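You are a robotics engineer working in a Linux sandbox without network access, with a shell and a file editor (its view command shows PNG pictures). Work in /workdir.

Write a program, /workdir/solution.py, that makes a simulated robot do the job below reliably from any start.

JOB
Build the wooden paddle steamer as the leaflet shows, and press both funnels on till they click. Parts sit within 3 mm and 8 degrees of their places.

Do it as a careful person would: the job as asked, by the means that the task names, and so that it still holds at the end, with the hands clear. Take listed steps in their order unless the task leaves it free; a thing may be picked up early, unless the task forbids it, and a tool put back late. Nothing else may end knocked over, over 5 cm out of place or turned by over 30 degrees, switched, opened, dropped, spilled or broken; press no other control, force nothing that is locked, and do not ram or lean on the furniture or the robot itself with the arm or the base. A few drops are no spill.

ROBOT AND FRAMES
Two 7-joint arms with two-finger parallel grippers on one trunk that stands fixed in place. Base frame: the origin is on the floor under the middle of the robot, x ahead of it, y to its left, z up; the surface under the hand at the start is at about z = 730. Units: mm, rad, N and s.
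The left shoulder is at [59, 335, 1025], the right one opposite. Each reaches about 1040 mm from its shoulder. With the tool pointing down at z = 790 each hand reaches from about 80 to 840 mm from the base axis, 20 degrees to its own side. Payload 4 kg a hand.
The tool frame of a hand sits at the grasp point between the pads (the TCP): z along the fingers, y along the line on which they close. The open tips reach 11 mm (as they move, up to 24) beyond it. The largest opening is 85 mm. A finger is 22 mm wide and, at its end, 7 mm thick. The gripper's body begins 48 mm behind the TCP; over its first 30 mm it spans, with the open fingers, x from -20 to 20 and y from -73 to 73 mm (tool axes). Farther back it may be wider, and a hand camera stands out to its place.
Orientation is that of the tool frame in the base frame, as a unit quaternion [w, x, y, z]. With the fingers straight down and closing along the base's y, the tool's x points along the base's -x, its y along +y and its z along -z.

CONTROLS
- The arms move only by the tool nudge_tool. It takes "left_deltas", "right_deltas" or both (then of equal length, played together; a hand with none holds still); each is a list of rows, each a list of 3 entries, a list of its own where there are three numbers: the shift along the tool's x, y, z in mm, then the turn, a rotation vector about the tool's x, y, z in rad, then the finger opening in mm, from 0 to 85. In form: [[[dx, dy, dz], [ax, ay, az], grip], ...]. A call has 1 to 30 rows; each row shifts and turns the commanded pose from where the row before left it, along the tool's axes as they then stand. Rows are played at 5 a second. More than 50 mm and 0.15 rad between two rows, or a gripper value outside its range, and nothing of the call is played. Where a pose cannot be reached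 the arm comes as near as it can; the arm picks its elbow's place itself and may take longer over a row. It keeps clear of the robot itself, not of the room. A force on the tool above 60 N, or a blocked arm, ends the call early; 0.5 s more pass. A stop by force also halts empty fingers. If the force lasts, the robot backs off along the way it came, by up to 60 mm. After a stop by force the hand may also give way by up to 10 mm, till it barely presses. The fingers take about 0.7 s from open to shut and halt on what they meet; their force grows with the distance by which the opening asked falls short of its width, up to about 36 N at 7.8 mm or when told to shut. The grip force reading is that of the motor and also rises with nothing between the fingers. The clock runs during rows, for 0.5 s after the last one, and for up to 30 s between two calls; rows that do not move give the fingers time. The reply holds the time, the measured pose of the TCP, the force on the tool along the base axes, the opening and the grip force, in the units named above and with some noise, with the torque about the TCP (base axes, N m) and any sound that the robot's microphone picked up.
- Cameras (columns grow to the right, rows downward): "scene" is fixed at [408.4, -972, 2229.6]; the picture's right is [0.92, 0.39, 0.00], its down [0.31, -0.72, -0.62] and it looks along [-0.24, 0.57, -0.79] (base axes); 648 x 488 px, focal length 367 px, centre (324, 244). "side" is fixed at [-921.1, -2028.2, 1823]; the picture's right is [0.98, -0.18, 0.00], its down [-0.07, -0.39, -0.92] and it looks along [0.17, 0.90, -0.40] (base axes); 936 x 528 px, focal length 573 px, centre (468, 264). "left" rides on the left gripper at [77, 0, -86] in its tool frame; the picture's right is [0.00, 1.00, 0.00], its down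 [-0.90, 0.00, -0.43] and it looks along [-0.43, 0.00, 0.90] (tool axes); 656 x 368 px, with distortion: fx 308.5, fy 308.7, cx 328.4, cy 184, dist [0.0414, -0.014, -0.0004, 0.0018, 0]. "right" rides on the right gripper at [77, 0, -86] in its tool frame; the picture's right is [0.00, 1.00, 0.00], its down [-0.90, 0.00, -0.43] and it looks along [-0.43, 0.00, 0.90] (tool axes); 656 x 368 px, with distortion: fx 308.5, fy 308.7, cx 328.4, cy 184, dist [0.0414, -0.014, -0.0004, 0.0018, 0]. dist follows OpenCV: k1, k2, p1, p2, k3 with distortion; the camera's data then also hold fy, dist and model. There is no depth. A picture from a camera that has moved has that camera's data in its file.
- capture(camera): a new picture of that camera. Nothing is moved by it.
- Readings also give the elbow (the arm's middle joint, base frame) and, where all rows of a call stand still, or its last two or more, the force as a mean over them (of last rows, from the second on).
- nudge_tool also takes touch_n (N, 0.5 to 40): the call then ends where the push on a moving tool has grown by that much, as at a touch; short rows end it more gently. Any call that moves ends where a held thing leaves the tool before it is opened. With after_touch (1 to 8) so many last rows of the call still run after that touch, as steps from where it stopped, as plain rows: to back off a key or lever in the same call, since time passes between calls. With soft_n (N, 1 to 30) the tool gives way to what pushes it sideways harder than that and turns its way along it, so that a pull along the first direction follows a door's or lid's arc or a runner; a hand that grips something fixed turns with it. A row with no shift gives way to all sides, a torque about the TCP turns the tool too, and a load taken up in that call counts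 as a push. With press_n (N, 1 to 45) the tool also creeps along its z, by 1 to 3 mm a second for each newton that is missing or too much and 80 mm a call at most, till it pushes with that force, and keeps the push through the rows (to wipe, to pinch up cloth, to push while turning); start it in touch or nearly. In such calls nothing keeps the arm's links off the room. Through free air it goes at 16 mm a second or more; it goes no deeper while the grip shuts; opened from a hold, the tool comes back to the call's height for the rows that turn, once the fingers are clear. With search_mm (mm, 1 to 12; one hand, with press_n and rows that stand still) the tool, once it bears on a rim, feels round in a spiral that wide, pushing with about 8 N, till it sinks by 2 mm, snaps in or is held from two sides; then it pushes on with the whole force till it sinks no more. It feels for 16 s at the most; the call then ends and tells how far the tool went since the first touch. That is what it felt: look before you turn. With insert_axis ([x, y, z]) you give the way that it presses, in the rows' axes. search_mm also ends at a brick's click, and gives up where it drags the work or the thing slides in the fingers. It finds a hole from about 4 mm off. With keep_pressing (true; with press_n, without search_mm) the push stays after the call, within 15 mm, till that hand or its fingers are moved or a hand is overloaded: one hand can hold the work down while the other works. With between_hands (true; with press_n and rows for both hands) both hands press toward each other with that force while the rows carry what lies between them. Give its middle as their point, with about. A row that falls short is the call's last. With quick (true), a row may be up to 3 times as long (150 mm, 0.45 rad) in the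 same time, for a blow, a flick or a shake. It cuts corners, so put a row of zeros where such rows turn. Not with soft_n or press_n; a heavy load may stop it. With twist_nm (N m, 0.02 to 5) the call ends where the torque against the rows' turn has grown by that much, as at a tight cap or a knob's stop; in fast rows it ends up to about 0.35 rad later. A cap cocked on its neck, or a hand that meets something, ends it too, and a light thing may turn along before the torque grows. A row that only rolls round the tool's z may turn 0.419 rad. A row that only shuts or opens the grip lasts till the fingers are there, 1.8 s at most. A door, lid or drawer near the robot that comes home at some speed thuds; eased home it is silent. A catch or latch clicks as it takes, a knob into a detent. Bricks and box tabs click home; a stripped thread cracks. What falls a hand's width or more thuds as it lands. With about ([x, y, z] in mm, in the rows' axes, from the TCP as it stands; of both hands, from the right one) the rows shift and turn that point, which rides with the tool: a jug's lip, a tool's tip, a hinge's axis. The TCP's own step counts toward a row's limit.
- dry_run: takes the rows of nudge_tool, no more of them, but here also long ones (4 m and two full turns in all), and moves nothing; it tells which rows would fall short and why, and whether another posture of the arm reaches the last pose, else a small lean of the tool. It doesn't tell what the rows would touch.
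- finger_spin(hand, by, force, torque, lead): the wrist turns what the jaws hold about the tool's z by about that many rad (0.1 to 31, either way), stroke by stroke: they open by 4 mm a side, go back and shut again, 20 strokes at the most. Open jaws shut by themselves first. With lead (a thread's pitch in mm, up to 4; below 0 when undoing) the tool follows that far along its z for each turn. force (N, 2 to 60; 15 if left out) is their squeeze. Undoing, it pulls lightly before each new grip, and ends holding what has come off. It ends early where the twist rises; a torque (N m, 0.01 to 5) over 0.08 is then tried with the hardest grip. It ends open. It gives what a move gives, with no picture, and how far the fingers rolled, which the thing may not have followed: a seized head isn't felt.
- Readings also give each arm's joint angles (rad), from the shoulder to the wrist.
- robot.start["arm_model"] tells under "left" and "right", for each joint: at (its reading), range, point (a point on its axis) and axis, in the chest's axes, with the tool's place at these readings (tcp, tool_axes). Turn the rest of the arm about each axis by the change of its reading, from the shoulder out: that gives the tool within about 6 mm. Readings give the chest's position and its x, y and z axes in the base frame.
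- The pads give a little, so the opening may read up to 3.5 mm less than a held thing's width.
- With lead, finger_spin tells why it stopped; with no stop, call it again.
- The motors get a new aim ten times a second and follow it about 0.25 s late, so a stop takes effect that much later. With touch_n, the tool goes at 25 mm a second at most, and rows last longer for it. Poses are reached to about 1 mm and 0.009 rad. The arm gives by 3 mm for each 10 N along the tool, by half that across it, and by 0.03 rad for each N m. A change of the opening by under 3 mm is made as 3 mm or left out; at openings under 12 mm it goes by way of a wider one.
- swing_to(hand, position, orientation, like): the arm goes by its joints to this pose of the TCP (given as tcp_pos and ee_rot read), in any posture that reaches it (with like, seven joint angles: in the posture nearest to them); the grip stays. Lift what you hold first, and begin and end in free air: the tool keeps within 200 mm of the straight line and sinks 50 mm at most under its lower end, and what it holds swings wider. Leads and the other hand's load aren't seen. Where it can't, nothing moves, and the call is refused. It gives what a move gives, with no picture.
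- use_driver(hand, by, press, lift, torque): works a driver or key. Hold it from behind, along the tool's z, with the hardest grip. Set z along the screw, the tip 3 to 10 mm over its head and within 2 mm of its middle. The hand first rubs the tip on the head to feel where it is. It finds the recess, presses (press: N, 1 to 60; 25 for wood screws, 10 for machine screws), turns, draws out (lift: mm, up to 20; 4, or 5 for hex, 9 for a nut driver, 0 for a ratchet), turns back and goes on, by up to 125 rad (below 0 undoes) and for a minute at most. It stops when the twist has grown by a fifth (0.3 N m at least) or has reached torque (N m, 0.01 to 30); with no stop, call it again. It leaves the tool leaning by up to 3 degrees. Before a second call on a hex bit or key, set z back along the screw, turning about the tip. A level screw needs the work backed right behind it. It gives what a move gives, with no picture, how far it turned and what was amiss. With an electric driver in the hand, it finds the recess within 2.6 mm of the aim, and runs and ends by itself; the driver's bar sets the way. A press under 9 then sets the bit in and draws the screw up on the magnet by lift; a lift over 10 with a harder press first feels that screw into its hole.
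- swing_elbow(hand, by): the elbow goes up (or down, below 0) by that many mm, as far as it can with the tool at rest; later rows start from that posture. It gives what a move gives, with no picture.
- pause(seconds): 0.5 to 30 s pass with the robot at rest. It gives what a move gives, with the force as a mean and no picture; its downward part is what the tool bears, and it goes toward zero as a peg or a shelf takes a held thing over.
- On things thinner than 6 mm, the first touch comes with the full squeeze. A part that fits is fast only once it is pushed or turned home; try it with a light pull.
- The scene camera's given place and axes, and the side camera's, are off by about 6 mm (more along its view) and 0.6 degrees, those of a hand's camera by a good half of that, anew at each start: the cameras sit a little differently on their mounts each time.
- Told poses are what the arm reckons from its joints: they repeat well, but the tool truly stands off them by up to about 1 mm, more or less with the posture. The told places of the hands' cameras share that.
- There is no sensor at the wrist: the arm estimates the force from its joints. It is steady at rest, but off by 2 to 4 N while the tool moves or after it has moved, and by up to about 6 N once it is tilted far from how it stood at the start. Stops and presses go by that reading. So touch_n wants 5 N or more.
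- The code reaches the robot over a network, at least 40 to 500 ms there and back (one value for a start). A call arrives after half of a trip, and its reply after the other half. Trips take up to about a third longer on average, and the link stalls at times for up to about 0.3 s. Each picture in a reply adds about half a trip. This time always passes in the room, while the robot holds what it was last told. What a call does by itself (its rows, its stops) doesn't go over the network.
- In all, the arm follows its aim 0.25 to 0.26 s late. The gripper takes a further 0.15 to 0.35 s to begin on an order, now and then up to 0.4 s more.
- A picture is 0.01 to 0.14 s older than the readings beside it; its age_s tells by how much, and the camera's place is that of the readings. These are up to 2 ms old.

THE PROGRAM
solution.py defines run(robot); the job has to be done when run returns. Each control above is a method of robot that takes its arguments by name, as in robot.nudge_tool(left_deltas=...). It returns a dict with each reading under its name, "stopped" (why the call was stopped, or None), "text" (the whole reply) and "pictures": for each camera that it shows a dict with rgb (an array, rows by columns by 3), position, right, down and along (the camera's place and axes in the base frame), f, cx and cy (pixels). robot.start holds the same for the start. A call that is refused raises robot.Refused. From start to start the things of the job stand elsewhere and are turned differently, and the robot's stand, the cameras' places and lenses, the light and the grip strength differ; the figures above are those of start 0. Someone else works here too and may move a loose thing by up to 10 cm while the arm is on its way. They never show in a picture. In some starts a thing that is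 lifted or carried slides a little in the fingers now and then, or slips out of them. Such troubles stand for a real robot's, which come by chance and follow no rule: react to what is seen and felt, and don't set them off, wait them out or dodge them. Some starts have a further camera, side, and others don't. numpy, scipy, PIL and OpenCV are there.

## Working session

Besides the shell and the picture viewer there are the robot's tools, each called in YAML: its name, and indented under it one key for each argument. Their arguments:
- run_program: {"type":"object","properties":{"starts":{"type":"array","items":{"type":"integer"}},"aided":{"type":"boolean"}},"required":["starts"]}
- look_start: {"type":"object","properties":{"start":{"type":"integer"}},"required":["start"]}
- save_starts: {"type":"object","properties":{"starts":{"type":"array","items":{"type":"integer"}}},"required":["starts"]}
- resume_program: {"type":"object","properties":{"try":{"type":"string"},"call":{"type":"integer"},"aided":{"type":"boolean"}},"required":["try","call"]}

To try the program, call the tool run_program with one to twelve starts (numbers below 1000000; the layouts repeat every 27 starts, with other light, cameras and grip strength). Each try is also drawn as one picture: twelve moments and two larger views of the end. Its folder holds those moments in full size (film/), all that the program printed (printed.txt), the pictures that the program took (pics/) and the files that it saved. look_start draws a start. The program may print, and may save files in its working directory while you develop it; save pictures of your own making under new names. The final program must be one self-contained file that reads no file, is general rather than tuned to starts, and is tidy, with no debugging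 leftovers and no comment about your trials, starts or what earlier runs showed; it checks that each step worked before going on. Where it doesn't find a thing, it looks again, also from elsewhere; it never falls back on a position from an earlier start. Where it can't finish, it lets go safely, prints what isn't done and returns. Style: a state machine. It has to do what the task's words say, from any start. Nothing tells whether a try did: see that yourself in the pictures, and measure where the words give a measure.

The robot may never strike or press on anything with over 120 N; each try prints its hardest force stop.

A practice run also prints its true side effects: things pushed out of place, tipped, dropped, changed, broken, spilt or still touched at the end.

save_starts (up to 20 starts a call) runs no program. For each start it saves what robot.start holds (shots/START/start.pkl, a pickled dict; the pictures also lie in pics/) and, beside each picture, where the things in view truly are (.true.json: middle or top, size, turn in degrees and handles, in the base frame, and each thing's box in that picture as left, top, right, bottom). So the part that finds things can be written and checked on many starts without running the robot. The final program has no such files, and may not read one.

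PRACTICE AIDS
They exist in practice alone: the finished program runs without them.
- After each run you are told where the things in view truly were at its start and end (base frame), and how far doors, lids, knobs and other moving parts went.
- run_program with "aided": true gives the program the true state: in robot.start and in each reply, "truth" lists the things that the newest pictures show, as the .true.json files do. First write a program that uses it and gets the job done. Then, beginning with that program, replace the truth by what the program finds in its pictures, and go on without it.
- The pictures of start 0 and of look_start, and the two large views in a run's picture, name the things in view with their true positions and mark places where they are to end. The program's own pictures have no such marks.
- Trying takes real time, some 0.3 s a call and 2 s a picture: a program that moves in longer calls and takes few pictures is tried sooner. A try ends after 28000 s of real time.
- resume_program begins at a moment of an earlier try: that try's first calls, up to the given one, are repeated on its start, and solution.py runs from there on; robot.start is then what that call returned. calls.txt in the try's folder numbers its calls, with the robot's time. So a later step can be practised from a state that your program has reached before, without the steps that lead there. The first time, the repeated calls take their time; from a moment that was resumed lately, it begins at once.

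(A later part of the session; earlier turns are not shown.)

run_program:
  starts: [7,8,9,10,11,12]
  aided: true

```text
start 7: the program ran to its end; ended at 1647 s after 665 calls; force stops 0; side effects: none; picture: runs/025_start7/film.png
truly, at the start (base frame, mm): steamer hull middle [628.0, -30.0, 796.0], turned -94.0 degrees; saloon block middle [770.0, -157.0, 754.0], turned -91.0 degrees; sun deck middle [785.0, 77.0, 744.0], turned -96.0 degrees; wheelhouse middle [765.0, -304.0, 755.0], turned -82.0 degrees; paddle box middle [607.0, 252.0, 758.0], turned -86.0 degrees; paddle box middle [564.0, -311.0, 758.0], turned -104.0 degrees; lifeboat middle [666.0, 243.0, 748.0], turned -100.0 degrees; capstan middle [625.0, -300.0, 749.0], turned -94.0 degrees; mast middle [739.0, 287.0, 806.0], turned -94.0 degrees; flagstaff middle [727.0, 231.0, 785.0], turned -4.0 degrees; steamer funnel middle [805.0, 224.0, 770.0], turned -94.0 degrees; steamer funnel middle [690.0, -299.0, 770.0], turned -94.0 degrees
truly, at the end (base frame, mm): steamer hull middle [628.0, -30.0, 796.0], turned -94.0 degrees; saloon block middle [628.0, -33.0, 806.0], turned -94.0 degrees; sun deck middle [628.0, -32.0, 826.0], turned -94.0 degrees; wheelhouse middle [625.0, -81.0, 847.0], turned -94.0 degrees; paddle box middle [686.0, -33.0, 810.0], turned -94.0 degrees; paddle box middle [571.0, -26.0, 810.0], turned 86.0 degrees; lifeboat middle [637.0, 95.0, 800.0], turned -93.0 degrees; capstan middle [618.0, -189.0, 801.0], turned -93.0 degrees; mast middle [621.0, -150.0, 836.0], turned 133.0 degrees; flagstaff middle [892.0, 282.0, 736.0], turned -154.0 degrees; steamer funnel middle [629.0, -14.0, 862.0], turned -76.0 degrees; steamer funnel middle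 [632.0, 28.0, 862.0], turned -93.0 degrees
[42 112s] INJECT saloon block 7
carry: the part slipped out of the fingers
[238 560s] INJECT paddle box 27
carry: the part slipped out of the fingers
grasp: the fingers did not close on the part as planned
[400 919s] INJECT lifeboat 8
carry: the part slipped out of the fingers
[443 995s] INJECT mast 3
carry: the part slipped out of the fingers
[486 1098s] INJECT flagstaff 4
carry: the part slipped out of the fingers
insert: the part slipped out of the fingers
insert: the part slipped out of the fingers
insert: the part slipped out of the fingers
push: the fingers cannot get at the flagstaff
Not done: the flagstaff is not in its place
[665 1647s] END cpu 2419

start 8: the program ran to its end; ended at 1269 s after 617 calls; force stops 0; side effects: none; picture: runs/025_start8/film.png
truly, at the start (base frame, mm): steamer hull middle [597.0, -31.0, 796.0], turned -92.0 degrees; saloon block middle [744.0, -153.0, 754.0], turned -89.0 degrees; sun deck middle [750.0, 82.0, 744.0], turned -94.0 degrees; wheelhouse middle [744.0, -300.0, 755.0], turned -80.0 degrees; paddle box middle [565.0, 250.0, 758.0], turned -84.0 degrees; paddle box middle [544.0, -315.0, 758.0], turned -102.0 degrees; lifeboat middle [625.0, 243.0, 748.0], turned -98.0 degrees; capstan middle [604.0, -302.0, 749.0], turned -92.0 degrees; mast middle [696.0, 289.0, 806.0], turned -92.0 degrees; flagstaff middle [686.0, 233.0, 785.0], turned -2.0 degrees; steamer funnel middle [764.0, 229.0, 770.0], turned -92.0 degrees; steamer funnel middle [669.0, -298.0, 770.0], turned -92.0 degrees; mast holder middle [695.0, 261.0, 750.0], turned -92.0 degrees; steamer project board middle [652.0, -33.0, 734.0], turned -92.0 degrees
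truly, at the end (base frame, mm): steamer hull middle [598.0, -31.0, 796.0], turned -92.0 degrees; saloon block middle [598.0, -34.0, 806.0], turned -92.0 degrees; sun deck middle [598.0, -35.0, 826.0], turned -92.0 degrees; wheelhouse middle [596.0, -83.0, 847.0], turned -92.0 degrees; paddle box middle [656.0, -33.0, 810.0], turned 88.0 degrees; paddle box middle [539.0, -30.0, 810.0], turned -92.0 degrees; lifeboat middle [601.0, 94.0, 800.0], turned -92.0 degrees; capstan middle [593.0, -191.0, 801.0], turned -92.0 degrees; mast middle [594.0, -151.0, 836.0], turned -7.0 degrees; flagstaff middle [603.0, 157.0, 815.0], turned -90.0 degrees; steamer funnel middle [599.0, 27.0, 862.0], turned -93.0 degrees; steamer funnel middle [598.0, -15.0, 862.0], turned -97.0 degrees
approach: the saloon block is not where it was
[81 188s] INJECT sun deck 2
carry: the part slipped out of the fingers
[146 296s] INJECT funnel 6
carry: the part slipped out of the fingers
[189 384s] INJECT wheelhouse 4
carry: the part slipped out of the fingers
[232 464s] INJECT paddle box 8
carry: the part slipped out of the fingers
grasp: the fingers did not close on the part as planned
grasp: the paddle box is not between the fingers
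[425 887s] INJECT lifeboat 17
carry: the part slipped out of the fingers
[501 1014s] INJECT mast 12
carry: the part slipped out of the fingers
[543 1106s] INJECT mast 7
carry: the part slipped out of the fingers
The steamer is built.
[617 1268s] END cpu 620

start 9: the program ran to its end; ended at 561 s after 241 calls; force stops 0; side effects: none; picture: runs/025_start9/film.png
truly, at the start (base frame, mm): steamer hull middle [614.0, 51.0, 796.0], turned -86.0 degrees; saloon block middle [773.0, -56.0, 754.0], turned -83.0 degrees; sun deck middle [755.0, 179.0, 744.0], turned -88.0 degrees; wheelhouse middle [788.0, -202.0, 755.0], turned -74.0 degrees; paddle box middle [554.0, 327.0, 758.0], turned -78.0 degrees; paddle box middle [590.0, -237.0, 758.0], turned -96.0 degrees; lifeboat middle [614.0, 327.0, 748.0], turned -92.0 degrees; capstan middle [649.0, -217.0, 749.0], turned -86.0 degrees; mast middle [680.0, 380.0, 806.0], turned -86.0 degrees; flagstaff middle [676.0, 323.0, 785.0], turned 4.0 degrees; steamer funnel middle [754.0, 327.0, 770.0], turned -86.0 degrees; steamer funnel middle [713.0, -207.0, 770.0], turned -86.0 degrees; mast holder middle [682.0, 352.0, 750.0], turned -86.0 degrees; steamer project board middle [669.0, 55.0, 734.0], turned -86.0 degrees
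truly, at the end (base frame, mm): steamer hull middle [614.0, 51.0, 796.0], turned -86.0 degrees; saloon block middle [615.0, 48.0, 806.0], turned -86.0 degrees; sun deck middle [715.0, -4.0, 744.0], turned -93.0 degrees; wheelhouse middle [788.0, -202.0, 755.0], turned -74.0 degrees; paddle box middle [554.0, 327.0, 758.0], turned -78.0 degrees; paddle box middle [590.0, -237.0, 758.0], turned -96.0 degrees; lifeboat middle [614.0, 327.0, 748.0], turned -92.0 degrees; capstan middle [649.0, -217.0, 749.0], turned -86.0 degrees; steamer funnel middle [754.0, 327.0, 770.0], turned -86.0 degrees; steamer funnel middle [713.0, -207.0, 770.0], turned -86.0 degrees; mast holder middle [682.0, 352.0, 750.0], turned -86.0 degrees
[40 97s] INJECT saloon block 6
carry: the part slipped out of the fingers
[87 191s] INJECT sun deck 6
carry: the part slipped out of the fingers
push: the sun deck is not where it was
choose: no sun deck can be taken
Not done: the sun deck is not in its place; the funnel is not in its place; the funnel is not in its place; the wheelhouse is not in its place; the paddle box is not in its place; the paddle box is not in its place; the capstan is not in its place; the lifeboat is not in its place; the mast is not in its place; the flagstaff is not in its place
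[241 561s] END cpu 241

start 10: the program ran to its end; ended at 1235 s after 595 calls; force stops 0; side effects: none; picture: runs/025_start10/film.png
truly, at the start (base frame, mm): steamer hull middle [623.0, 83.0, 796.0], turned -81.0 degrees; saloon block middle [791.0, -9.0, 754.0], turned -78.0 degrees; sun deck middle [752.0, 223.0, 744.0], turned -83.0 degrees; wheelhouse middle [819.0, -153.0, 755.0], turned -69.0 degrees; paddle box middle [539.0, 353.0, 758.0], turned -73.0 degrees; paddle box middle [625.0, -205.0, 758.0], turned -91.0 degrees; lifeboat middle [599.0, 358.0, 748.0], turned -87.0 degrees; capstan middle [682.0, -181.0, 749.0], turned -81.0 degrees; mast middle [660.0, 417.0, 806.0], turned -81.0 degrees; flagstaff middle [661.0, 360.0, 785.0], turned 9.0 degrees; steamer funnel middle [738.0, 371.0, 770.0], turned -81.0 degrees; steamer funnel middle [745.0, -165.0, 770.0], turned -81.0 degrees; steamer project board middle [678.0, 92.0, 734.0], turned -81.0 degrees; mast holder middle [665.0, 389.0, 750.0], turned -81.0 degrees
truly, at the end (base frame, mm): steamer hull middle [624.0, 83.0, 796.0], turned -81.0 degrees; saloon block middle [625.0, 80.0, 806.0], turned -81.0 degrees; sun deck middle [625.0, 80.0, 826.0], turned -81.0 degrees; wheelhouse middle [632.0, 32.0, 847.0], turned 99.0 degrees; paddle box middle [682.0, 93.0, 810.0], turned -80.0 degrees; paddle box middle [567.0, 74.0, 810.0], turned -81.0 degrees; lifeboat middle [604.0, 207.0, 800.0], turned 99.0 degrees; capstan middle [650.0, -75.0, 801.0], turned -89.0 degrees; mast middle [644.0, -35.0, 836.0], turned -79.0 degrees; flagstaff middle [594.0, 270.0, 815.0], turned -80.0 degrees; steamer funnel middle [615.0, 141.0, 862.0], turned -80.0 degrees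; steamer funnel middle [622.0, 99.0, 862.0], turned -1.0 degrees; mast holder middle [664.0, 389.0, 750.0], turned -81.0 degrees
[40 104s] INJECT saloon block 8
carry: the part slipped out of the fingers
[130 286s] INJECT funnel 5
carry: the part slipped out of the fingers
[199 407s] INJECT wheelhouse 10
carry: the part slipped out of the fingers
carry: the part slipped out of the fingers
[286 585s] INJECT paddle box 3
carry: the part slipped out of the fingers
approach: the paddle box is not where it was
[371 767s] INJECT capstan 2
carry: the part slipped out of the fingers
[416 845s] INJECT lifeboat 20
carry: the part slipped out of the fingers
[459 926s] INJECT mast 8
carry: the part slipped out of the fingers
[503 1032s] INJECT mast 26
carry: the part slipped out of the fingers
approach: the mast is not where it was
The steamer is built.
[595 1234s] END cpu 468

start 11: the program ran to its end; ended at 1026 s after 560 calls; force stops 0; side effects: none; picture: runs/025_start11/film.png
truly, at the start (base frame, mm): steamer hull middle [618.0, 108.0, 796.0], turned -82.0 degrees; saloon block middle [784.0, 12.0, 754.0], turned -79.0 degrees; sun deck middle [750.0, 245.0, 744.0], turned -84.0 degrees; wheelhouse middle [809.0, -133.0, 755.0], turned -70.0 degrees; paddle box middle [539.0, 379.0, 758.0], turned -74.0 degrees; paddle box middle [614.0, -181.0, 758.0], turned -92.0 degrees; lifeboat middle [599.0, 383.0, 748.0], turned -88.0 degrees; capstan middle [671.0, -157.0, 749.0], turned -82.0 degrees; mast middle [662.0, 440.0, 806.0], turned -82.0 degrees; flagstaff middle [661.0, 384.0, 785.0], turned 8.0 degrees; steamer funnel middle [739.0, 393.0, 770.0], turned -82.0 degrees; steamer funnel middle [735.0, -143.0, 770.0], turned -82.0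 degrees; mast holder middle [666.0, 413.0, 750.0], turned -82.0 degrees; steamer project board middle [673.0, 116.0, 734.0], turned -82.0 degrees
truly, at the end (base frame, mm): steamer hull middle [619.0, 108.0, 796.0], turned -82.0 degrees; saloon block middle [620.0, 105.0, 806.0], turned -82.0 degrees; sun deck middle [619.0, 105.0, 826.0], turned -82.0 degrees; wheelhouse middle [627.0, 56.0, 847.0], turned 8.0 degrees; paddle box middle [677.0, 116.0, 810.0], turned -82.0 degrees; paddle box middle [562.0, 100.0, 810.0], turned 98.0 degrees; lifeboat middle [602.0, 232.0, 800.0], turned 98.0 degrees; capstan middle [642.0, -51.0, 801.0], turned -71.0 degrees; mast middle [636.0, -11.0, 836.0], turned -82.0 degrees; flagstaff middle [593.0, 294.0, 815.0], turned -83.0 degrees; steamer funnel middle [617.0, 124.0, 862.0], turned -29.0 degrees; steamer funnel middle [611.0, 165.0, 862.0], turned -82.0 degrees; mast holder middle [666.0, 413.0, 750.0], turned -82.0 degrees
[44 104s] INJECT saloon block 3
carry: the part slipped out of the fingers
[108 216s] INJECT funnel 7
carry: the part slipped out of the fingers
[187 344s] INJECT wheelhouse 5
carry: the part slipped out of the fingers
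[232 424s] INJECT paddle box 3
carry: the part slipped out of the fingers
[278 515s] INJECT paddle box 3
carry: the part slipped out of the fingers
[324 603s] INJECT capstan 2
carry: the part slipped out of the fingers
align: the hand has no room the way it holds the capstan
[414 765s] INJECT lifeboat 5
carry: the part slipped out of the fingers
[479 874s] INJECT flagstaff 11
carry: the part slipped out of the fingers
release: the flagstaff does not yet stand as the leaflet shows
The steamer is built.
[560 1026s] END cpu 426

start 12: the program ran to its end; ended at 1628 s after 711 calls; force stops 0; side effects: none; picture: runs/025_start12/film.png
truly, at the start (base frame, mm): steamer hull middle [600.0, -19.0, 796.0], turned -91.0 degrees; saloon block middle [748.0, -139.0, 754.0], turned -88.0 degrees; sun deck middle [751.0, 96.0, 744.0], turned -93.0 degrees; wheelhouse middle [751.0, -286.0, 755.0], turned -79.0 degrees; paddle box middle [564.0, 261.0, 758.0], turned -83.0 degrees; paddle box middle [550.0, -303.0, 758.0], turned -101.0 degrees; lifeboat middle [624.0, 256.0, 748.0], turned -97.0 degrees; capstan middle [611.0, -289.0, 749.0], turned -91.0 degrees; mast middle [695.0, 302.0, 806.0], turned -91.0 degrees; flagstaff middle [685.0, 247.0, 785.0], turned -1.0 degrees; steamer funnel middle [764.0, 243.0, 770.0], turned -91.0 degrees; steamer funnel middle [676.0, -285.0, 770.0], turned -91.0 degrees; steamer project board middle [655.0, -20.0, 734.0], turned -91.0 degrees; mast holder middle [694.0, 274.0, 750.0], turned -91.0 degrees
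truly, at the end (base frame, mm): steamer hull middle [601.0, -19.0, 796.0], turned -91.0 degrees; saloon block middle [601.0, -22.0, 806.0], turned -91.0 degrees; sun deck middle [601.0, -22.0, 826.0], turned -91.0 degrees; wheelhouse middle [600.0, -71.0, 847.0], turned -90.0 degrees; paddle box middle [659.0, -20.0, 810.0], turned 89.0 degrees; paddle box middle [543.0, -18.0, 810.0], turned -91.0 degrees; lifeboat middle [603.0, 106.0, 800.0], turned -90.0 degrees; capstan middle [599.0, -179.0, 801.0], turned -173.0 degrees; mast middle [599.0, -139.0, 836.0], turned -48.0 degrees; flagstaff middle [603.0, 170.0, 815.0], turned -91.0 degrees; steamer funnel middle [601.0, -3.0, 862.0], turned -160.0 degrees; steamer funnel middle [602.0, 39.0, 862.0], turned -90.0 degrees
[65 157s] INJECT sun deck 4
carry: the part slipped out of the fingers
[121 270s] INJECT funnel 5
carry: the part slipped out of the fingers
[176 368s] INJECT funnel 13
carry: the part slipped out of the fingers
[219 472s] INJECT wheelhouse 4
carry: the part slipped out of the fingers
[262 559s] INJECT paddle box 8
carry: the part slipped out of the fingers
[310 692s] INJECT paddle box 2
carry: the part slipped out of the fingers
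approach: the paddle box is not where it was
[400 909s] INJECT lifeboat 16
carry: the part slipped out of the fingers
[444 994s] INJECT capstan 5
carry: the part slipped out of the fingers
back_off: the capstan does not go onto its pins
[554 1270s] INJECT mast 8
carry: the part slipped out of the fingers
[597 1371s] INJECT mast 6
carry: the part slipped out of the fingers
inspect: the lifeboat has left its place
The steamer is built.
[711 1627s] END cpu 593
```

```bash
cd /workdir && ls && wc -l src/*.py && cat build.py
```

```text
build.py
cache.py
cache12.pkl
cal5.pkl
cal5b.pkl
calls.py
dev.py
e1.py
e10.py
e2.py
e3.py
e4.py
e5.py
e6.py
e7.py
e8.py
e9.py
ed.py
ex1.py
ex2.py
ex3.py
ex4.py
fin.py
id1.py
id2.py
id3.py
id4.py
id5.py
id6.py
id7.py
id8.py
ident.py
lay.py
lg.py
lib0.py
marg.py
o1.txt
o2.py
o2.txt
o3.py
o4.py
o5.py
old_geom.py
old_view.py
paints.pkl
pic.py
pics
rep.py
rundir.py
runs
scenes17.pkl
shots
show.py
solution.py
src
src_v1
src_v2
src_v3
start0
sub.py
t1.py
t10.py
t11.py
t12.py
t13.py
t14.py
t15.py
t16.py
t17.py
t18.py
t19.py
t2.py
t20.py
t21.py
t22.py
t23.py
t24.py
t25.py
t26.py
t27.py
t28.py
t29.py
t3.py
t30.py
t31.py
t32.py
t33.py
t4.py
t5.py
t6.py
t7.py
t8.py
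t9.py
tints.pkl
tools.py
tr.py
v
vw.py
   252 src/a_geom.py
   235 src/b_models.py
   353 src/c_view.py
   271 src/d_plan.py
   109 src/e_arm.py
   309 src/e_scene.py
   552 src/f_job.py
    73 src/z_dev.py
  2154 total
import glob,sys
final='final' in sys.argv
out=''
for f in sorted(glob.glob('/workdir/src/[a-z]_*.py')):
    if final and 'z_dev' in f: continue
    for l in open(f):
        if final and l.rstrip().endswith('#D'): continue
        out+=l
if len(sys.argv)>1 and not final: out=out.replace('DROP = {}','DROP = '+sys.argv[1])
open('/workdir/solution.py','w').write(out)
compile(out,'solution.py','exec');print(len(out.splitlines()),'lines')
```

```bash
cd /workdir && cat src/a_geom.py src/b_models.py
```

```text
from contextlib import suppress
from functools import cached_property, lru_cache
from itertools import product
from operator import itemgetter

import cv2
import numpy as np
from scipy.optimize import linprog
from scipy.spatial import ConvexHull, KDTree
from scipy.spatial.transform import Rotation

# ---------------------------------------------------------------- geometry

EX, EY, EZ = np.eye(3)
UPRIGHT = 0.995
rating = itemgetter(0)


def rot(v):
    return Rotation.from_rotvec(np.asarray(v, float)).as_matrix()


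def rotvec(R):
    return Rotation.from_matrix(R).as_rotvec()


def unit(v):
    v = np.asarray(v, float)
    return v / (np.linalg.norm(v, axis=-1, keepdims=True) + 1e-12)


def frame(p=(0, 0, 0), R=None):
    T = np.eye(4)
    T[:3, 3] = p
    if R is not None:
        T[:3, :3] = R
    return T


def planar(x, y, z, yaw):
    return frame((x, y, z), rot(EZ * yaw))


def yawed(yaw):
    return planar(0, 0, 0, yaw)


def even_turns(count):
    return np.array([yawed(2 * np.pi * i / count) for i in range(count)])


def inv(T):
    return frame(-T[:3, :3].T @ T[:3, 3], T[:3, :3].T)


def apply(T, P):
    return np.asarray(P, float) @ T[:3, :3].T + T[:3, 3]


def shifted(T, d):
    return frame(T[:3, 3] + d, T[:3, :3])


def twisted(T, d, about=None):
    """T shifted by d[:3] and turned by d[3:] about a point, in the outer frame's axes."""
    about = T[:3, 3] if about is None else about
    R = rot(d[3:])
    return frame(R @ (T[:3, 3] - about) + about + d[:3], R @ T[:3, :3])


def yaw_of(T):
    return np.arctan2(T[1, 0], T[0, 0])


def wrapped(a):
    return (a + np.pi) % (2 * np.pi) - np.pi


def apart(A, B):
    """Distance and angle between two poses."""
    return np.linalg.norm(A[:3, 3] - B[:3, 3]), np.linalg.norm(rotvec(A[:3, :3].T @ B[:3, :3]))


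def angle(a, b):
    return np.arccos(np.clip(unit(a) @ unit(b), -1, 1))


def levelling(up):
    """The shortest turn that makes this direction point up."""
    return rot(unit(np.cross(up, EZ) + 1e-6 * EY) * angle(up, EZ))


def circle(r, x=0.0, y=0.0, n=24):
    a = np.arange(n) * 2 * np.pi / n
    r = r * 2 / (1 + np.cos(np.pi / n))
    return np.c_[x + r * np.cos(a), y + r * np.sin(a)]


def oblong(x0, x1, y0, y1):
    return np.array([(x0, y0), (x1, y0), (x1, y1), (x0, y1)], float)


def square(h, x=0.0, y=0.0):
    return oblong(x - h, x + h, y - h, y + h)


def mirrored(half):
    """An outline from its half-widths, given as (x, y) from stern to bow."""
    half = np.array(half, float)
    return np.vstack([half * (1, -1), half[::-1]])


def at(outline, z):
    return np.c_[outline, np.full(len(outline), float(z))]


class Shape:
    """A rigid thing: convex solids, and the edges that a camera may see on it."""

    def __init__(self, spacing=2.5, grain=1.8, skin=0.25):
        self.spacing, self.grain, self.skin = spacing, grain, skin
        self.solids = []
        self.volumes = []
        self.faces = []
        self.marks = []
        self.lines = []

    def loft(self, rings, colours, edges=True, cap=None):
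        """Add a convex solid through rings of corners, with a colour for each band."""
        rings = [np.asarray(r, float) for r in rings]
        if isinstance(colours, str):
            colours = [colours] * (len(rings) - 1)
        corners = np.vstack(rings)
        middle = corners.mean(0)
        solid = ConvexHull(corners)
        planes = solid.equations[np.unique(solid.equations.round(3), axis=0, return_index=True)[1]]
        self.volumes.append(solid.volume)
        self.solids.append((corners, planes, middle, np.linalg.norm(corners - middle, axis=1).max()))

        def face(poly, colour):
            n = unit(np.cross(poly - poly.mean(0), np.roll(poly, -1, 0) - poly.mean(0)).sum(0))
            n = n if n @ (poly.mean(0) - middle) > 0 else -n
            self.faces.append((poly, n, colour))
            return n, colour

        count = len(rings[0])
        bands = [[face(rings[0], colours[0])] * count]
        for a, b, colour in zip(rings, rings[1:], colours):
            bands.append([face(np.array([a[i - 1], a[i], b[i], b[i - 1]]), colour) for i in range(count)])
        bands.append([face(rings[-1], cap or colours[-1])] * count)
        if edges:
            for k, ring in enumerate(rings):
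                for i in range(count):
                    self._line(ring[i - 1], ring[i], bands[k][i], bands[k + 1][i])
                    if k:
                        self._line(rings[k - 1][i], ring[i], bands[k][i], bands[k][(i + 1) % count])
        return self

    def _line(self, a, b, one, other):
        self.lines.append((a, b, one[0], other[0], one[1] != other[1]))

    def prism(self, outline, z0, z1, colour, **more):
        return self.loft([at(outline, z0), at(outline, z1)], colour, **more)

    def turned(self, profile, colours, x=0.0, y=0.0, n=24, **more):
        return self.loft([at(circle(r, x, y, n), z) for r, z in profile], colours, **more)

    def mark(self, poly, normal, colour, edges=True):
        """Add a painted patch or the mouth of a hole."""
        poly, normal = np.asarray(poly, float), np.asarray(normal, float)
        self.marks.append((poly, normal))
        self.faces.append((poly + 0.05 * normal, normal, colour))
        if edges:
            self.lines += [(poly[i - 1], poly[i], normal, normal, True) for i in range(len(poly))]
        return self

    def done(self):
        """Lay points along the edges."""
        self.corners = np.vstack([s[0] for s in self.solids])
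        self.middle = (self.corners.min(0) + self.corners.max(0)) / 2
        self.mass_centre = np.average([(s[0].min(0) + s[0].max(0)) / 2 for s in self.solids], 0, self.volumes)
        self.radius = np.linalg.norm(self.corners - self.middle, axis=1).max()
        a, b, n1, n2, painted = map(np.array, zip(*self.lines))
        length = np.linalg.norm(b - a, axis=1)
        counts = np.maximum(1, np.round(length / self.spacing)).astype(int)
        k = np.repeat(np.arange(len(a)), counts)
        t = np.concatenate([(np.arange(c) + 0.5) / c for c in counts])[:, None]
        self.points = a[k] * (1 - t) + b[k] * t
        self.tangents, self.n1, self.n2, self.painted = unit(b - a)[k], n1[k], n2[k], painted[k]
        self.sharp = self.painted | ((self.n1 * self.n2).sum(1) < 0.5)
        self.weights = np.minimum(1, length / counts / self.spacing)[k]
        return self

    @cached_property
    def buried(self):
        """Which edge points lie inside a solid, or in the joint between two."""
        return self.holds(self.points + 0.3 * self.n1) & self.holds(self.points + 0.3 * self.n2)

    def holds(self, P, depth=0.0):
        """Which points lie inside, by more than this depth."""
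        inside = np.zeros(len(P), bool)
        for _, planes, _, _ in self.solids:
            inside |= (P @ planes[:, :3].T + planes[:, 3] < -depth).all(1)
        return inside

    @cached_property
    def surface(self):
        """Points all over the outside, about one grain apart."""
        found = []
        for poly, _, _ in self.faces:
            for i in range(1, len(poly) - 1):
                a, b, c = poly[0], poly[i], poly[i + 1]
                steps = [int(np.linalg.norm(d) / self.grain * 1.5) + 2 for d in (c - b, max(b - a, c - a, key=np.linalg.norm))]
                u, v = (g.reshape(-1, 1) for g in np.meshgrid(*(np.linspace(0, 1, n) for n in steps)))
                found.append(a + v * (b - a + u * (c - b)))
        P = np.vstack([self.corners] + found)
        return P[np.unique(np.round(P / self.grain), axis=0, return_index=True)[1]]

    @cached_property
    def paint(self):
        """Evenly spread points on the outside, with their normals and colours."""
        random = np.random.default_rng(0)
        tiles = [(poly[[0, i, i + 1]], normal, colour) for poly, normal, colour in self.faces if colour
                 for i in range(1, len(poly) - 1)]
        corners, normals, colours = map(np.array, zip(*tiles))
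        area = np.linalg.norm(np.cross(corners[:, 1] - corners[:, 0], corners[:, 2] - corners[:, 0]), axis=1)
        k = random.choice(len(area), 700, p=area / area.sum())
        P = np.einsum("ij,ijk->ik", random.dirichlet((1, 1, 1), len(k)), corners[k])
        covered = self.holds(P + 0.3 * normals[k])
        for poly, normal in self.marks:
            side = np.cross(np.roll(poly, -1, 0) - poly, P[:, None] - poly) @ normal
            covered |= (abs((P - poly[0]) @ normal + 0.5) < 0.52) & ((side > 0).all(1) | (side < 0).all(1))
        k, P = k[~covered], P[~covered]
        return P, normals[k], np.array([list(COLOURS).index(c) for c in colours[k]])

    def hides(self, eye, P):
        """Which points lie behind or inside this shape, seen from eye (all in its own frame)."""
        hidden = np.zeros(len(P), bool)
        D = P - eye
        DD = (D * D).sum(1)
        for _, planes, middle, radius in self.solids:
            t = np.clip(D @ (middle - eye) / DD, 0, 1)
            miss = np.linalg.norm(eye - middle + D * t[:, None], axis=1)
            near = np.flatnonzero(~hidden & (miss < radius + 2 * abs(self.skin)))
            if len(near):
                start = planes[:, :3] @ eye + planes[:, 3] + self.skin
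                slope = D[near] @ planes[:, :3].T
                t = -start / np.where(abs(slope) < 1e-9, 1e-9, slope)
                enter = np.where(slope < 0, t, 0).max(1)
                leave = np.where(slope >= 0, t, 1).min(1)
                hidden[near] = enter < np.minimum(leave, 1)
        return hidden


# ---------------------------------------------------------------- the hand and the kit

TABLE = 730.0
BOARD_THICKNESS = 9.0
DECK = 52.0
HOLDER_HEIGHT = 22.0
PAD_LENGTH, PAD_WIDTH = 36.5, 22.0
FULL_OPENING = 85


def tip_reach(opening):
    """How far the finger tips stand beyond the TCP; the linkage swings them forward as they shut."""
    return np.sqrt(57.5 ** 2 - (opening / 2 - 5.7) ** 2) - 33.4


@lru_cache(maxsize=None)
def hand_shape(opening):
    """The gripper, its camera and the wrist in the tool frame, at a whole number of millimetres."""
    half, tip = opening / 2, tip_reach(opening)
    crank = np.radians(-7 + 46 * (1 - opening / FULL_OPENING))
    knuckle = np.array([30.6 + 31.7 * np.cos(crank), -83.5 + 31.7 * np.sin(crank)])
    joint, heel = np.array([half + 7.5, tip - 43.5]), np.array([half + 25.5, tip - 50.5])
    shape = Shape(1.5, grain=4.0, skin=-1.2)

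    def plate(side, thickness, outline):
        outline = np.asarray(outline, float)
        outline = outline[ConvexHull(outline).vertices] * (side, 1)
        shape.loft([np.c_[np.full(len(outline), x), outline] for x in (-thickness, thickness)], "black", edges=False)

    def link(*ends):
        return np.vstack([circle(r, *end, n=8) for end, r in ends])

    for side in (-1, 1):
        plate(side, 11, oblong(half, half + 7, tip - PAD_LENGTH, tip))
        plate(side, 8, oblong(half + 7, half + 13, tip - 40, tip - 6))
        plate(side, 15, link((joint, 7), (heel, 6.5)))
        plate(side, 14, link((heel, 6.5), (knuckle, 8)))
        plate(side, 14, link((joint, 6), ((13.2, -77.5), 7)))
        plate(side, 20, link((0.6 * joint + 0.4 * np.array([13.2, -77.5]), 6), ((13.2, -77.5), 7)))
        plate(side, 8, link(((30.6, -83.5), 8), (knuckle, 8)))
        strip = oblong(side * (half + 1.3), side * (half + 6.6), tip - 36.0, tip - 2.2)
        shape.mark(np.c_[np.full(4, 11.0), strip], EX, "white")
    plate(1, 15, [(-20, -48), (20, -48), (42, -80), (38, -100), (-38, -100), (-42, -80)])
    shape.turned([(38, -98), (38, -140)], "black", n=12, edges=False)
    shape.turned([(42, -140), (46, -240), (46, -355)], "white", n=12, edges=False)
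    shape.prism(oblong(-57, -30, -19, 19), -117, -78, "black", edges=False)
    shape.prism(oblong(33, 83, -48, 48), -160, -137, "white", edges=False)
    shape.done()
    in_sight = list(shape.solids)
    shape.prism(oblong(60, 100, -17, 17), -113, -80, "black", edges=False)
    shape.solids = in_sight
    return shape


def hull_shape():
    shape = Shape(3.0)
    deck = mirrored([(-200.2, 12.4), (-196.3, 22.2), (-186.5, 31.1), (-168.1, 38.3), (-137.8, 41.3), (87.2, 41.3),
                     (120, 37.3), (155.3, 27.2), (182.2, 14.3), (200.2, 2.4)])
    stripe = at(deck * (0.993, 0.968), DECK - 6)
    shape.prism(oblong(-204.8, 204.8, -59.9, 59.9), 0, 10.3, "brown")
    shape.loft([at(deck * (0.94, 0.8), 10), stripe], "black", edges=False)
    shape.loft([stripe, at(deck, DECK)], "white", cap="deck")

    def pin(x, y, radius, height):
        profile = [(radius, DECK), (radius, DECK + height - 1.7), (radius - 1.2, DECK + height)]
        shape.turned(profile, "wood", x, y, n=12)

    for side in (-1, 1):
        sponson = np.array([(-61.7, 41.2), (61.7, 41.2), (43.4, 69.4), (-43.4, 69.4)]) * (1, side)
        shape.prism(sponson, DECK - 6, DECK, "black", edges=False).mark(at(sponson, DECK + 0.06), EZ, "black")
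        for x in (-20, 20):
            pin(x, 58 * side, 3.0, 9)
    for x, radius, height in ((-139, 2.9, 9), (-111, 2.9, 9), (-58, 3.85, 62), (-16, 3.85, 62), (160, 2.9, 11.5)):
        pin(x, 0, radius, height)
    shape.loft([at(square(h, 52), DECK + z) for h, z in ((4, 0), (4, 54.2), (2.8, 56))], "wood")
    for x in (-180, 120):
        shape.mark(at(circle(2.85, x, 0, 12), DECK + 0.06), EZ, "black")
    return shape.done()


def plank_shape(half_length, half_width, height, colour):
    """The saloon and the sun deck: square aft, rounded forward, with holes for the three posts."""
    nose = [(half_length - 18.7 * (1 - np.sin(t)), half_width * np.cos(t)) for t in np.linspace(0, 1.55, 9)]
    shape = Shape().prism(mirrored([(-half_length, half_width)] + nose), 0, height, colour)
    for z, normal in ((0, -EZ), (height, EZ)):
        for hole in (circle(3.95, -61, 0, 16), circle(3.95, -19, 0, 16), square(4.1, 49)):
            shape.mark(at(hole, z), normal, "black")
    return shape


def saloon_shape():
    shape = plank_shape(85.2, 25.2, 30, "white")
    for i, side in product(range(9), (-1, 1)):
        window = oblong(-75.2, -66.7, 12.9, 22.4) + (15.48 * i, 0)
        shape.mark(np.insert(window, 1, 25.2 * side, axis=1), side * EY, "black")
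    return shape.done()


def funnel_shape():
    shape = Shape(2.0).turned([(13, z) for z in (0, 44, 50, 61.9)], ["yellow", "red", "black"], n=32)
    return shape.mark(at(circle(4.2, n=12), 0), -EZ, "black").done()


def wheelhouse_shape():
    shape = Shape(2.0).prism(square(18.1), 0, 28.3, "white").prism(square(20), 28.3, 31.6, "green")
    for quarter, i in product(range(4), (-1, 0, 1)):
        R = rot(EZ * quarter * np.pi / 2)
        window = oblong(-3.1, 3.1, 13.2, 21.6) + (11.05 * i, 0)
        shape.mark(np.insert(window, 0, 18.1, axis=1) @ R.T, R @ EX, "black")
    return shape.mark(at(square(4.2), 0), -EZ, "black").done()


def paddle_box_shape():
    arc = np.linspace(0, np.pi, 13)
    arch = np.vstack([(37.8, 0), np.c_[37.8 * np.cos(arc), 5.9 + 32.1 * np.sin(arc)], (-37.8, 0)])
    shape = Shape(2.0).loft([np.insert(arch, 1, y, axis=1) for y in (-10.9, 10.9)], "black")
    for side in (-1, 1):
        ray = np.insert(oblong(-1.2, 1.2, 9.45, 29.4), 1, 11.35 * side, axis=1)
        for turn in np.arange(-4, 5) * np.pi / 10:
            shape.mark(ray @ rot(EY * turn).T * (1, 1, 0.91) + 5.45 * EZ, side * EY, "white")
        sun = np.maximum(circle(6.5, 0, 6.25, 14), (-7, 2))
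        shape.mark(np.insert(sun, 1, 11.45 * side, axis=1), side * EY, "yellow")
    return shape.done()


def lifeboat_shape():
    half = [(0, 11.85), (9.3, 11.1), (17.1, 9.25), (23.3, 6.85), (27.9, 4.2), (30.8, 0.3)]
    outline = mirrored([(-x, y) for x, y in half[:0:-1]] + half)
    shape = Shape(2.0).loft([at(outline * 0.952, 0), at(outline, 18)], "orange")
    for x in (-11.05, 11.05):
        shape.mark(at(oblong(x - 1.33, x + 1.33, -10.7, 10.7), 18.65), EZ, "white")
    return shape.done()


def capstan_shape():
    shape = Shape(1.5)
    for radius, z0, z1 in ((8.95, 0, 3), (6.8, 3, 17.5), (9, 17.5, 20.4)):
        shape.turned([(radius, z0), (radius, z1)], "green")
    return shape.mark(at(circle(3, n=12), 0), -EZ, "black").done()


def staff_shape(foot, head, height):
    """A pole on a collar, with a peg under it. The origin is where the collar bears on the deck."""
    shape = Shape(2.0, grain=1.5).turned([(1.9, -14), (2.8, -12.5), (2.8, 0)], "wood", n=12)
    return shape.turned([(6.9, 0), (6.9, 18)], "wood").turned([(foot, 18), (head, height)], "wood", n=12)


def mast_shape():
    return staff_shape(3.3, 2.8, 105).turned([(8.1, 63), (8.1, 76.5)], "white").done()


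def with_flag(shape):
    return shape.loft([[(-2.2, y, 44.5), (-2.2, y, 60.2), (-24, y, 52.4)] for y in (-0.9, 0.9)], "red").done()


def leaflet_shape():
    """The leaflet on its stand; the origin is the middle of its lower edge, and it leans along y."""
    face = np.array([(-211, 0, 3), (211, 0, 3), (211, 152, 266), (-211, 152, 266)], float)
    foot, normal = np.vstack([face[:2], face[1::-1] + 0.35 * (face[2] - face[1])]), unit((0, -263, 152))
    shape = Shape(6.0, grain=3.0).loft([face, face + (0, 5, -3)], [None], edges=False)
    shape.lines += [(foot[i - 1], foot[i], normal, normal, True) for i in range(3)]
    return shape.mark(foot, normal, "white", edges=False).done()


def patch(across, width, span, heights, within=np.inf):
    """Where the pads may bear: the axis they close along, the width there and points midway between them."""
    along = np.cross(across, EZ)
    grid = product(np.arange(-span, span + 0.1, 2.0), np.arange(heights[0], heights[1] + 0.1, 1.0))
    return across, width, np.array([u * along + z * EZ for u, z in grid if np.hypot(u, z) <= within])


class Kind:
    """A sort of thing: its shape, the number of turns about z that leave it alike (0 if round),
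    where it may be gripped and how deep it goes onto its pins."""

    def __init__(self, name, shape, fold, patches=(), depth=0.0):
        self.name, self.shape, self.fold, self.patches, self.depth = name, shape, fold, patches, depth
        self.turns = even_turns(fold or 24)
        self.peg = -shape.corners[:, 2].min()

    def usual(self, pose):
        """Of a lying thing's poses that look the same, always the one with the same side up."""
        if not self.fold:
            return pose @ yawed(np.arctan2(pose[2, 1], pose[2, 0]))
        return max(pose @ self.turns, key=lambda alike: alike[2, 0] + 0.4 * alike[2, 1])

    @cached_property
    def attitudes(self):
        """The ways in which the thing can rest on a flat top, the most upright first."""
        planes, centre = ConvexHull(self.shape.corners).equations, self.shape.mass_centre
        heights = -(planes[:, :3] @ centre + planes[:, 3])
        feet = centre + heights[:, None] * planes[:, :3]
        steady = ((feet @ planes[:, :3].T + planes[:, 3]).max(1) < 0.05) & (heights < 2.6 * heights.min())
        ups = []
        for k in sorted(np.flatnonzero(steady), key=lambda k: (round(heights[k], 1), abs(planes[k, 1]))):
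            up = self.usual(frame(R=levelling(-planes[k, :3])))[2, :3]
            if all(angle(up, other) > 0.7 for other in ups):
                ups.append(up)
        return [levelling(up) for up in sorted(ups, key=lambda up: -up[2])]

    @cached_property
    def slants(self):
        """Ways in which it can lean on another, evenly spread."""
        return [rot(tilt * EY) @ rot(turn * EZ) for tilt in np.arange(0.35, 3, 0.35)
                for turn in (np.arange(0, 2 * np.pi / self.fold, (2.1 if self.peg else 0.4) / np.sin(tilt)) if self.fold else [0])]


HULL = Kind("hull", hull_shape(), 1)
BOARD = Kind("board", Shape(8.0, grain=2.0).prism(oblong(-380, 380, -162.5, 162.5), -BOARD_THICKNESS, 0, "blue").done(), 2)
LEAFLET_STAND = Kind("leaflet", leaflet_shape(), 1)
HOLDER = Kind("mast holder", Shape().prism(oblong(-52, 52, -21, 21), 0, HOLDER_HEIGHT, "wood").done(), 2)
SALOON = Kind("saloon block", saloon_shape(), 1, [patch(EY, 50, 42, (1, 29))], 62)
SUN_DECK = Kind("sun deck", plank_shape(91, 28.1, 10, "teak").done(), 1, [patch(EY, 56, 42, (1, 10))], 32)
FUNNEL = Kind("funnel", funnel_shape(), 0, [patch(EY, 26, 0, (1, 61))], 22)
WHEELHOUSE = Kind("wheelhouse", wheelhouse_shape(), 4, [patch(EY, 40, 18, (29, 31)), patch(EY, 36, 16, (1, 26))], 16)
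PADDLE_BOX = Kind("paddle box", paddle_box_shape(), 2, [patch(EY, 22, 22, (2, 37), 37), patch(EX, 76, 10, (1, 10))], 9)
LIFEBOAT = Kind("lifeboat", lifeboat_shape(), 2, [patch(EY, 24, 6, (6, 18)), patch(EX, 61, 0, (8, 18))], 9)
CAPSTAN = Kind("capstan", capstan_shape(), 0, [patch(EY, 18, 0, (1, 20))], 11.5)
MAST = Kind("mast", mast_shape(), 0, [patch(EY, 16, 0, (63, 77)), patch(EY, 14, 0, (1, 18))], 14)
FLAGSTAFF = Kind("flagstaff", with_flag(staff_shape(2.2, 2, 62.2)), 1,
                 [patch(rot(EZ * a) @ EY, 14, 0, (1, 18)) for a in np.radians(np.arange(-80, 91, 10))], 14)
FLAG = with_flag(Shape(1.0))

# The leaflet's steps 2 to 8: what goes where, in the hull's frame (x to the bow, z up from the board).
STEPS = [
    [(SALOON, (3, 0, DECK))],
    [(SUN_DECK, (3, 0, DECK + 30))],
    [(FUNNEL, (-58, 0, DECK + 40)), (FUNNEL, (-16, 0, DECK + 40))],
    [(WHEELHOUSE, (52, 0, DECK + 40))],
    [(PADDLE_BOX, (0, 58, DECK)), (PADDLE_BOX, (0, -58, DECK))],
    [(CAPSTAN, (160, 0, DECK)), (LIFEBOAT, (-125, 0, DECK))],
    [(MAST, (120, 0, DECK)), (FLAGSTAFF, (-180, 0, DECK))],
]
```

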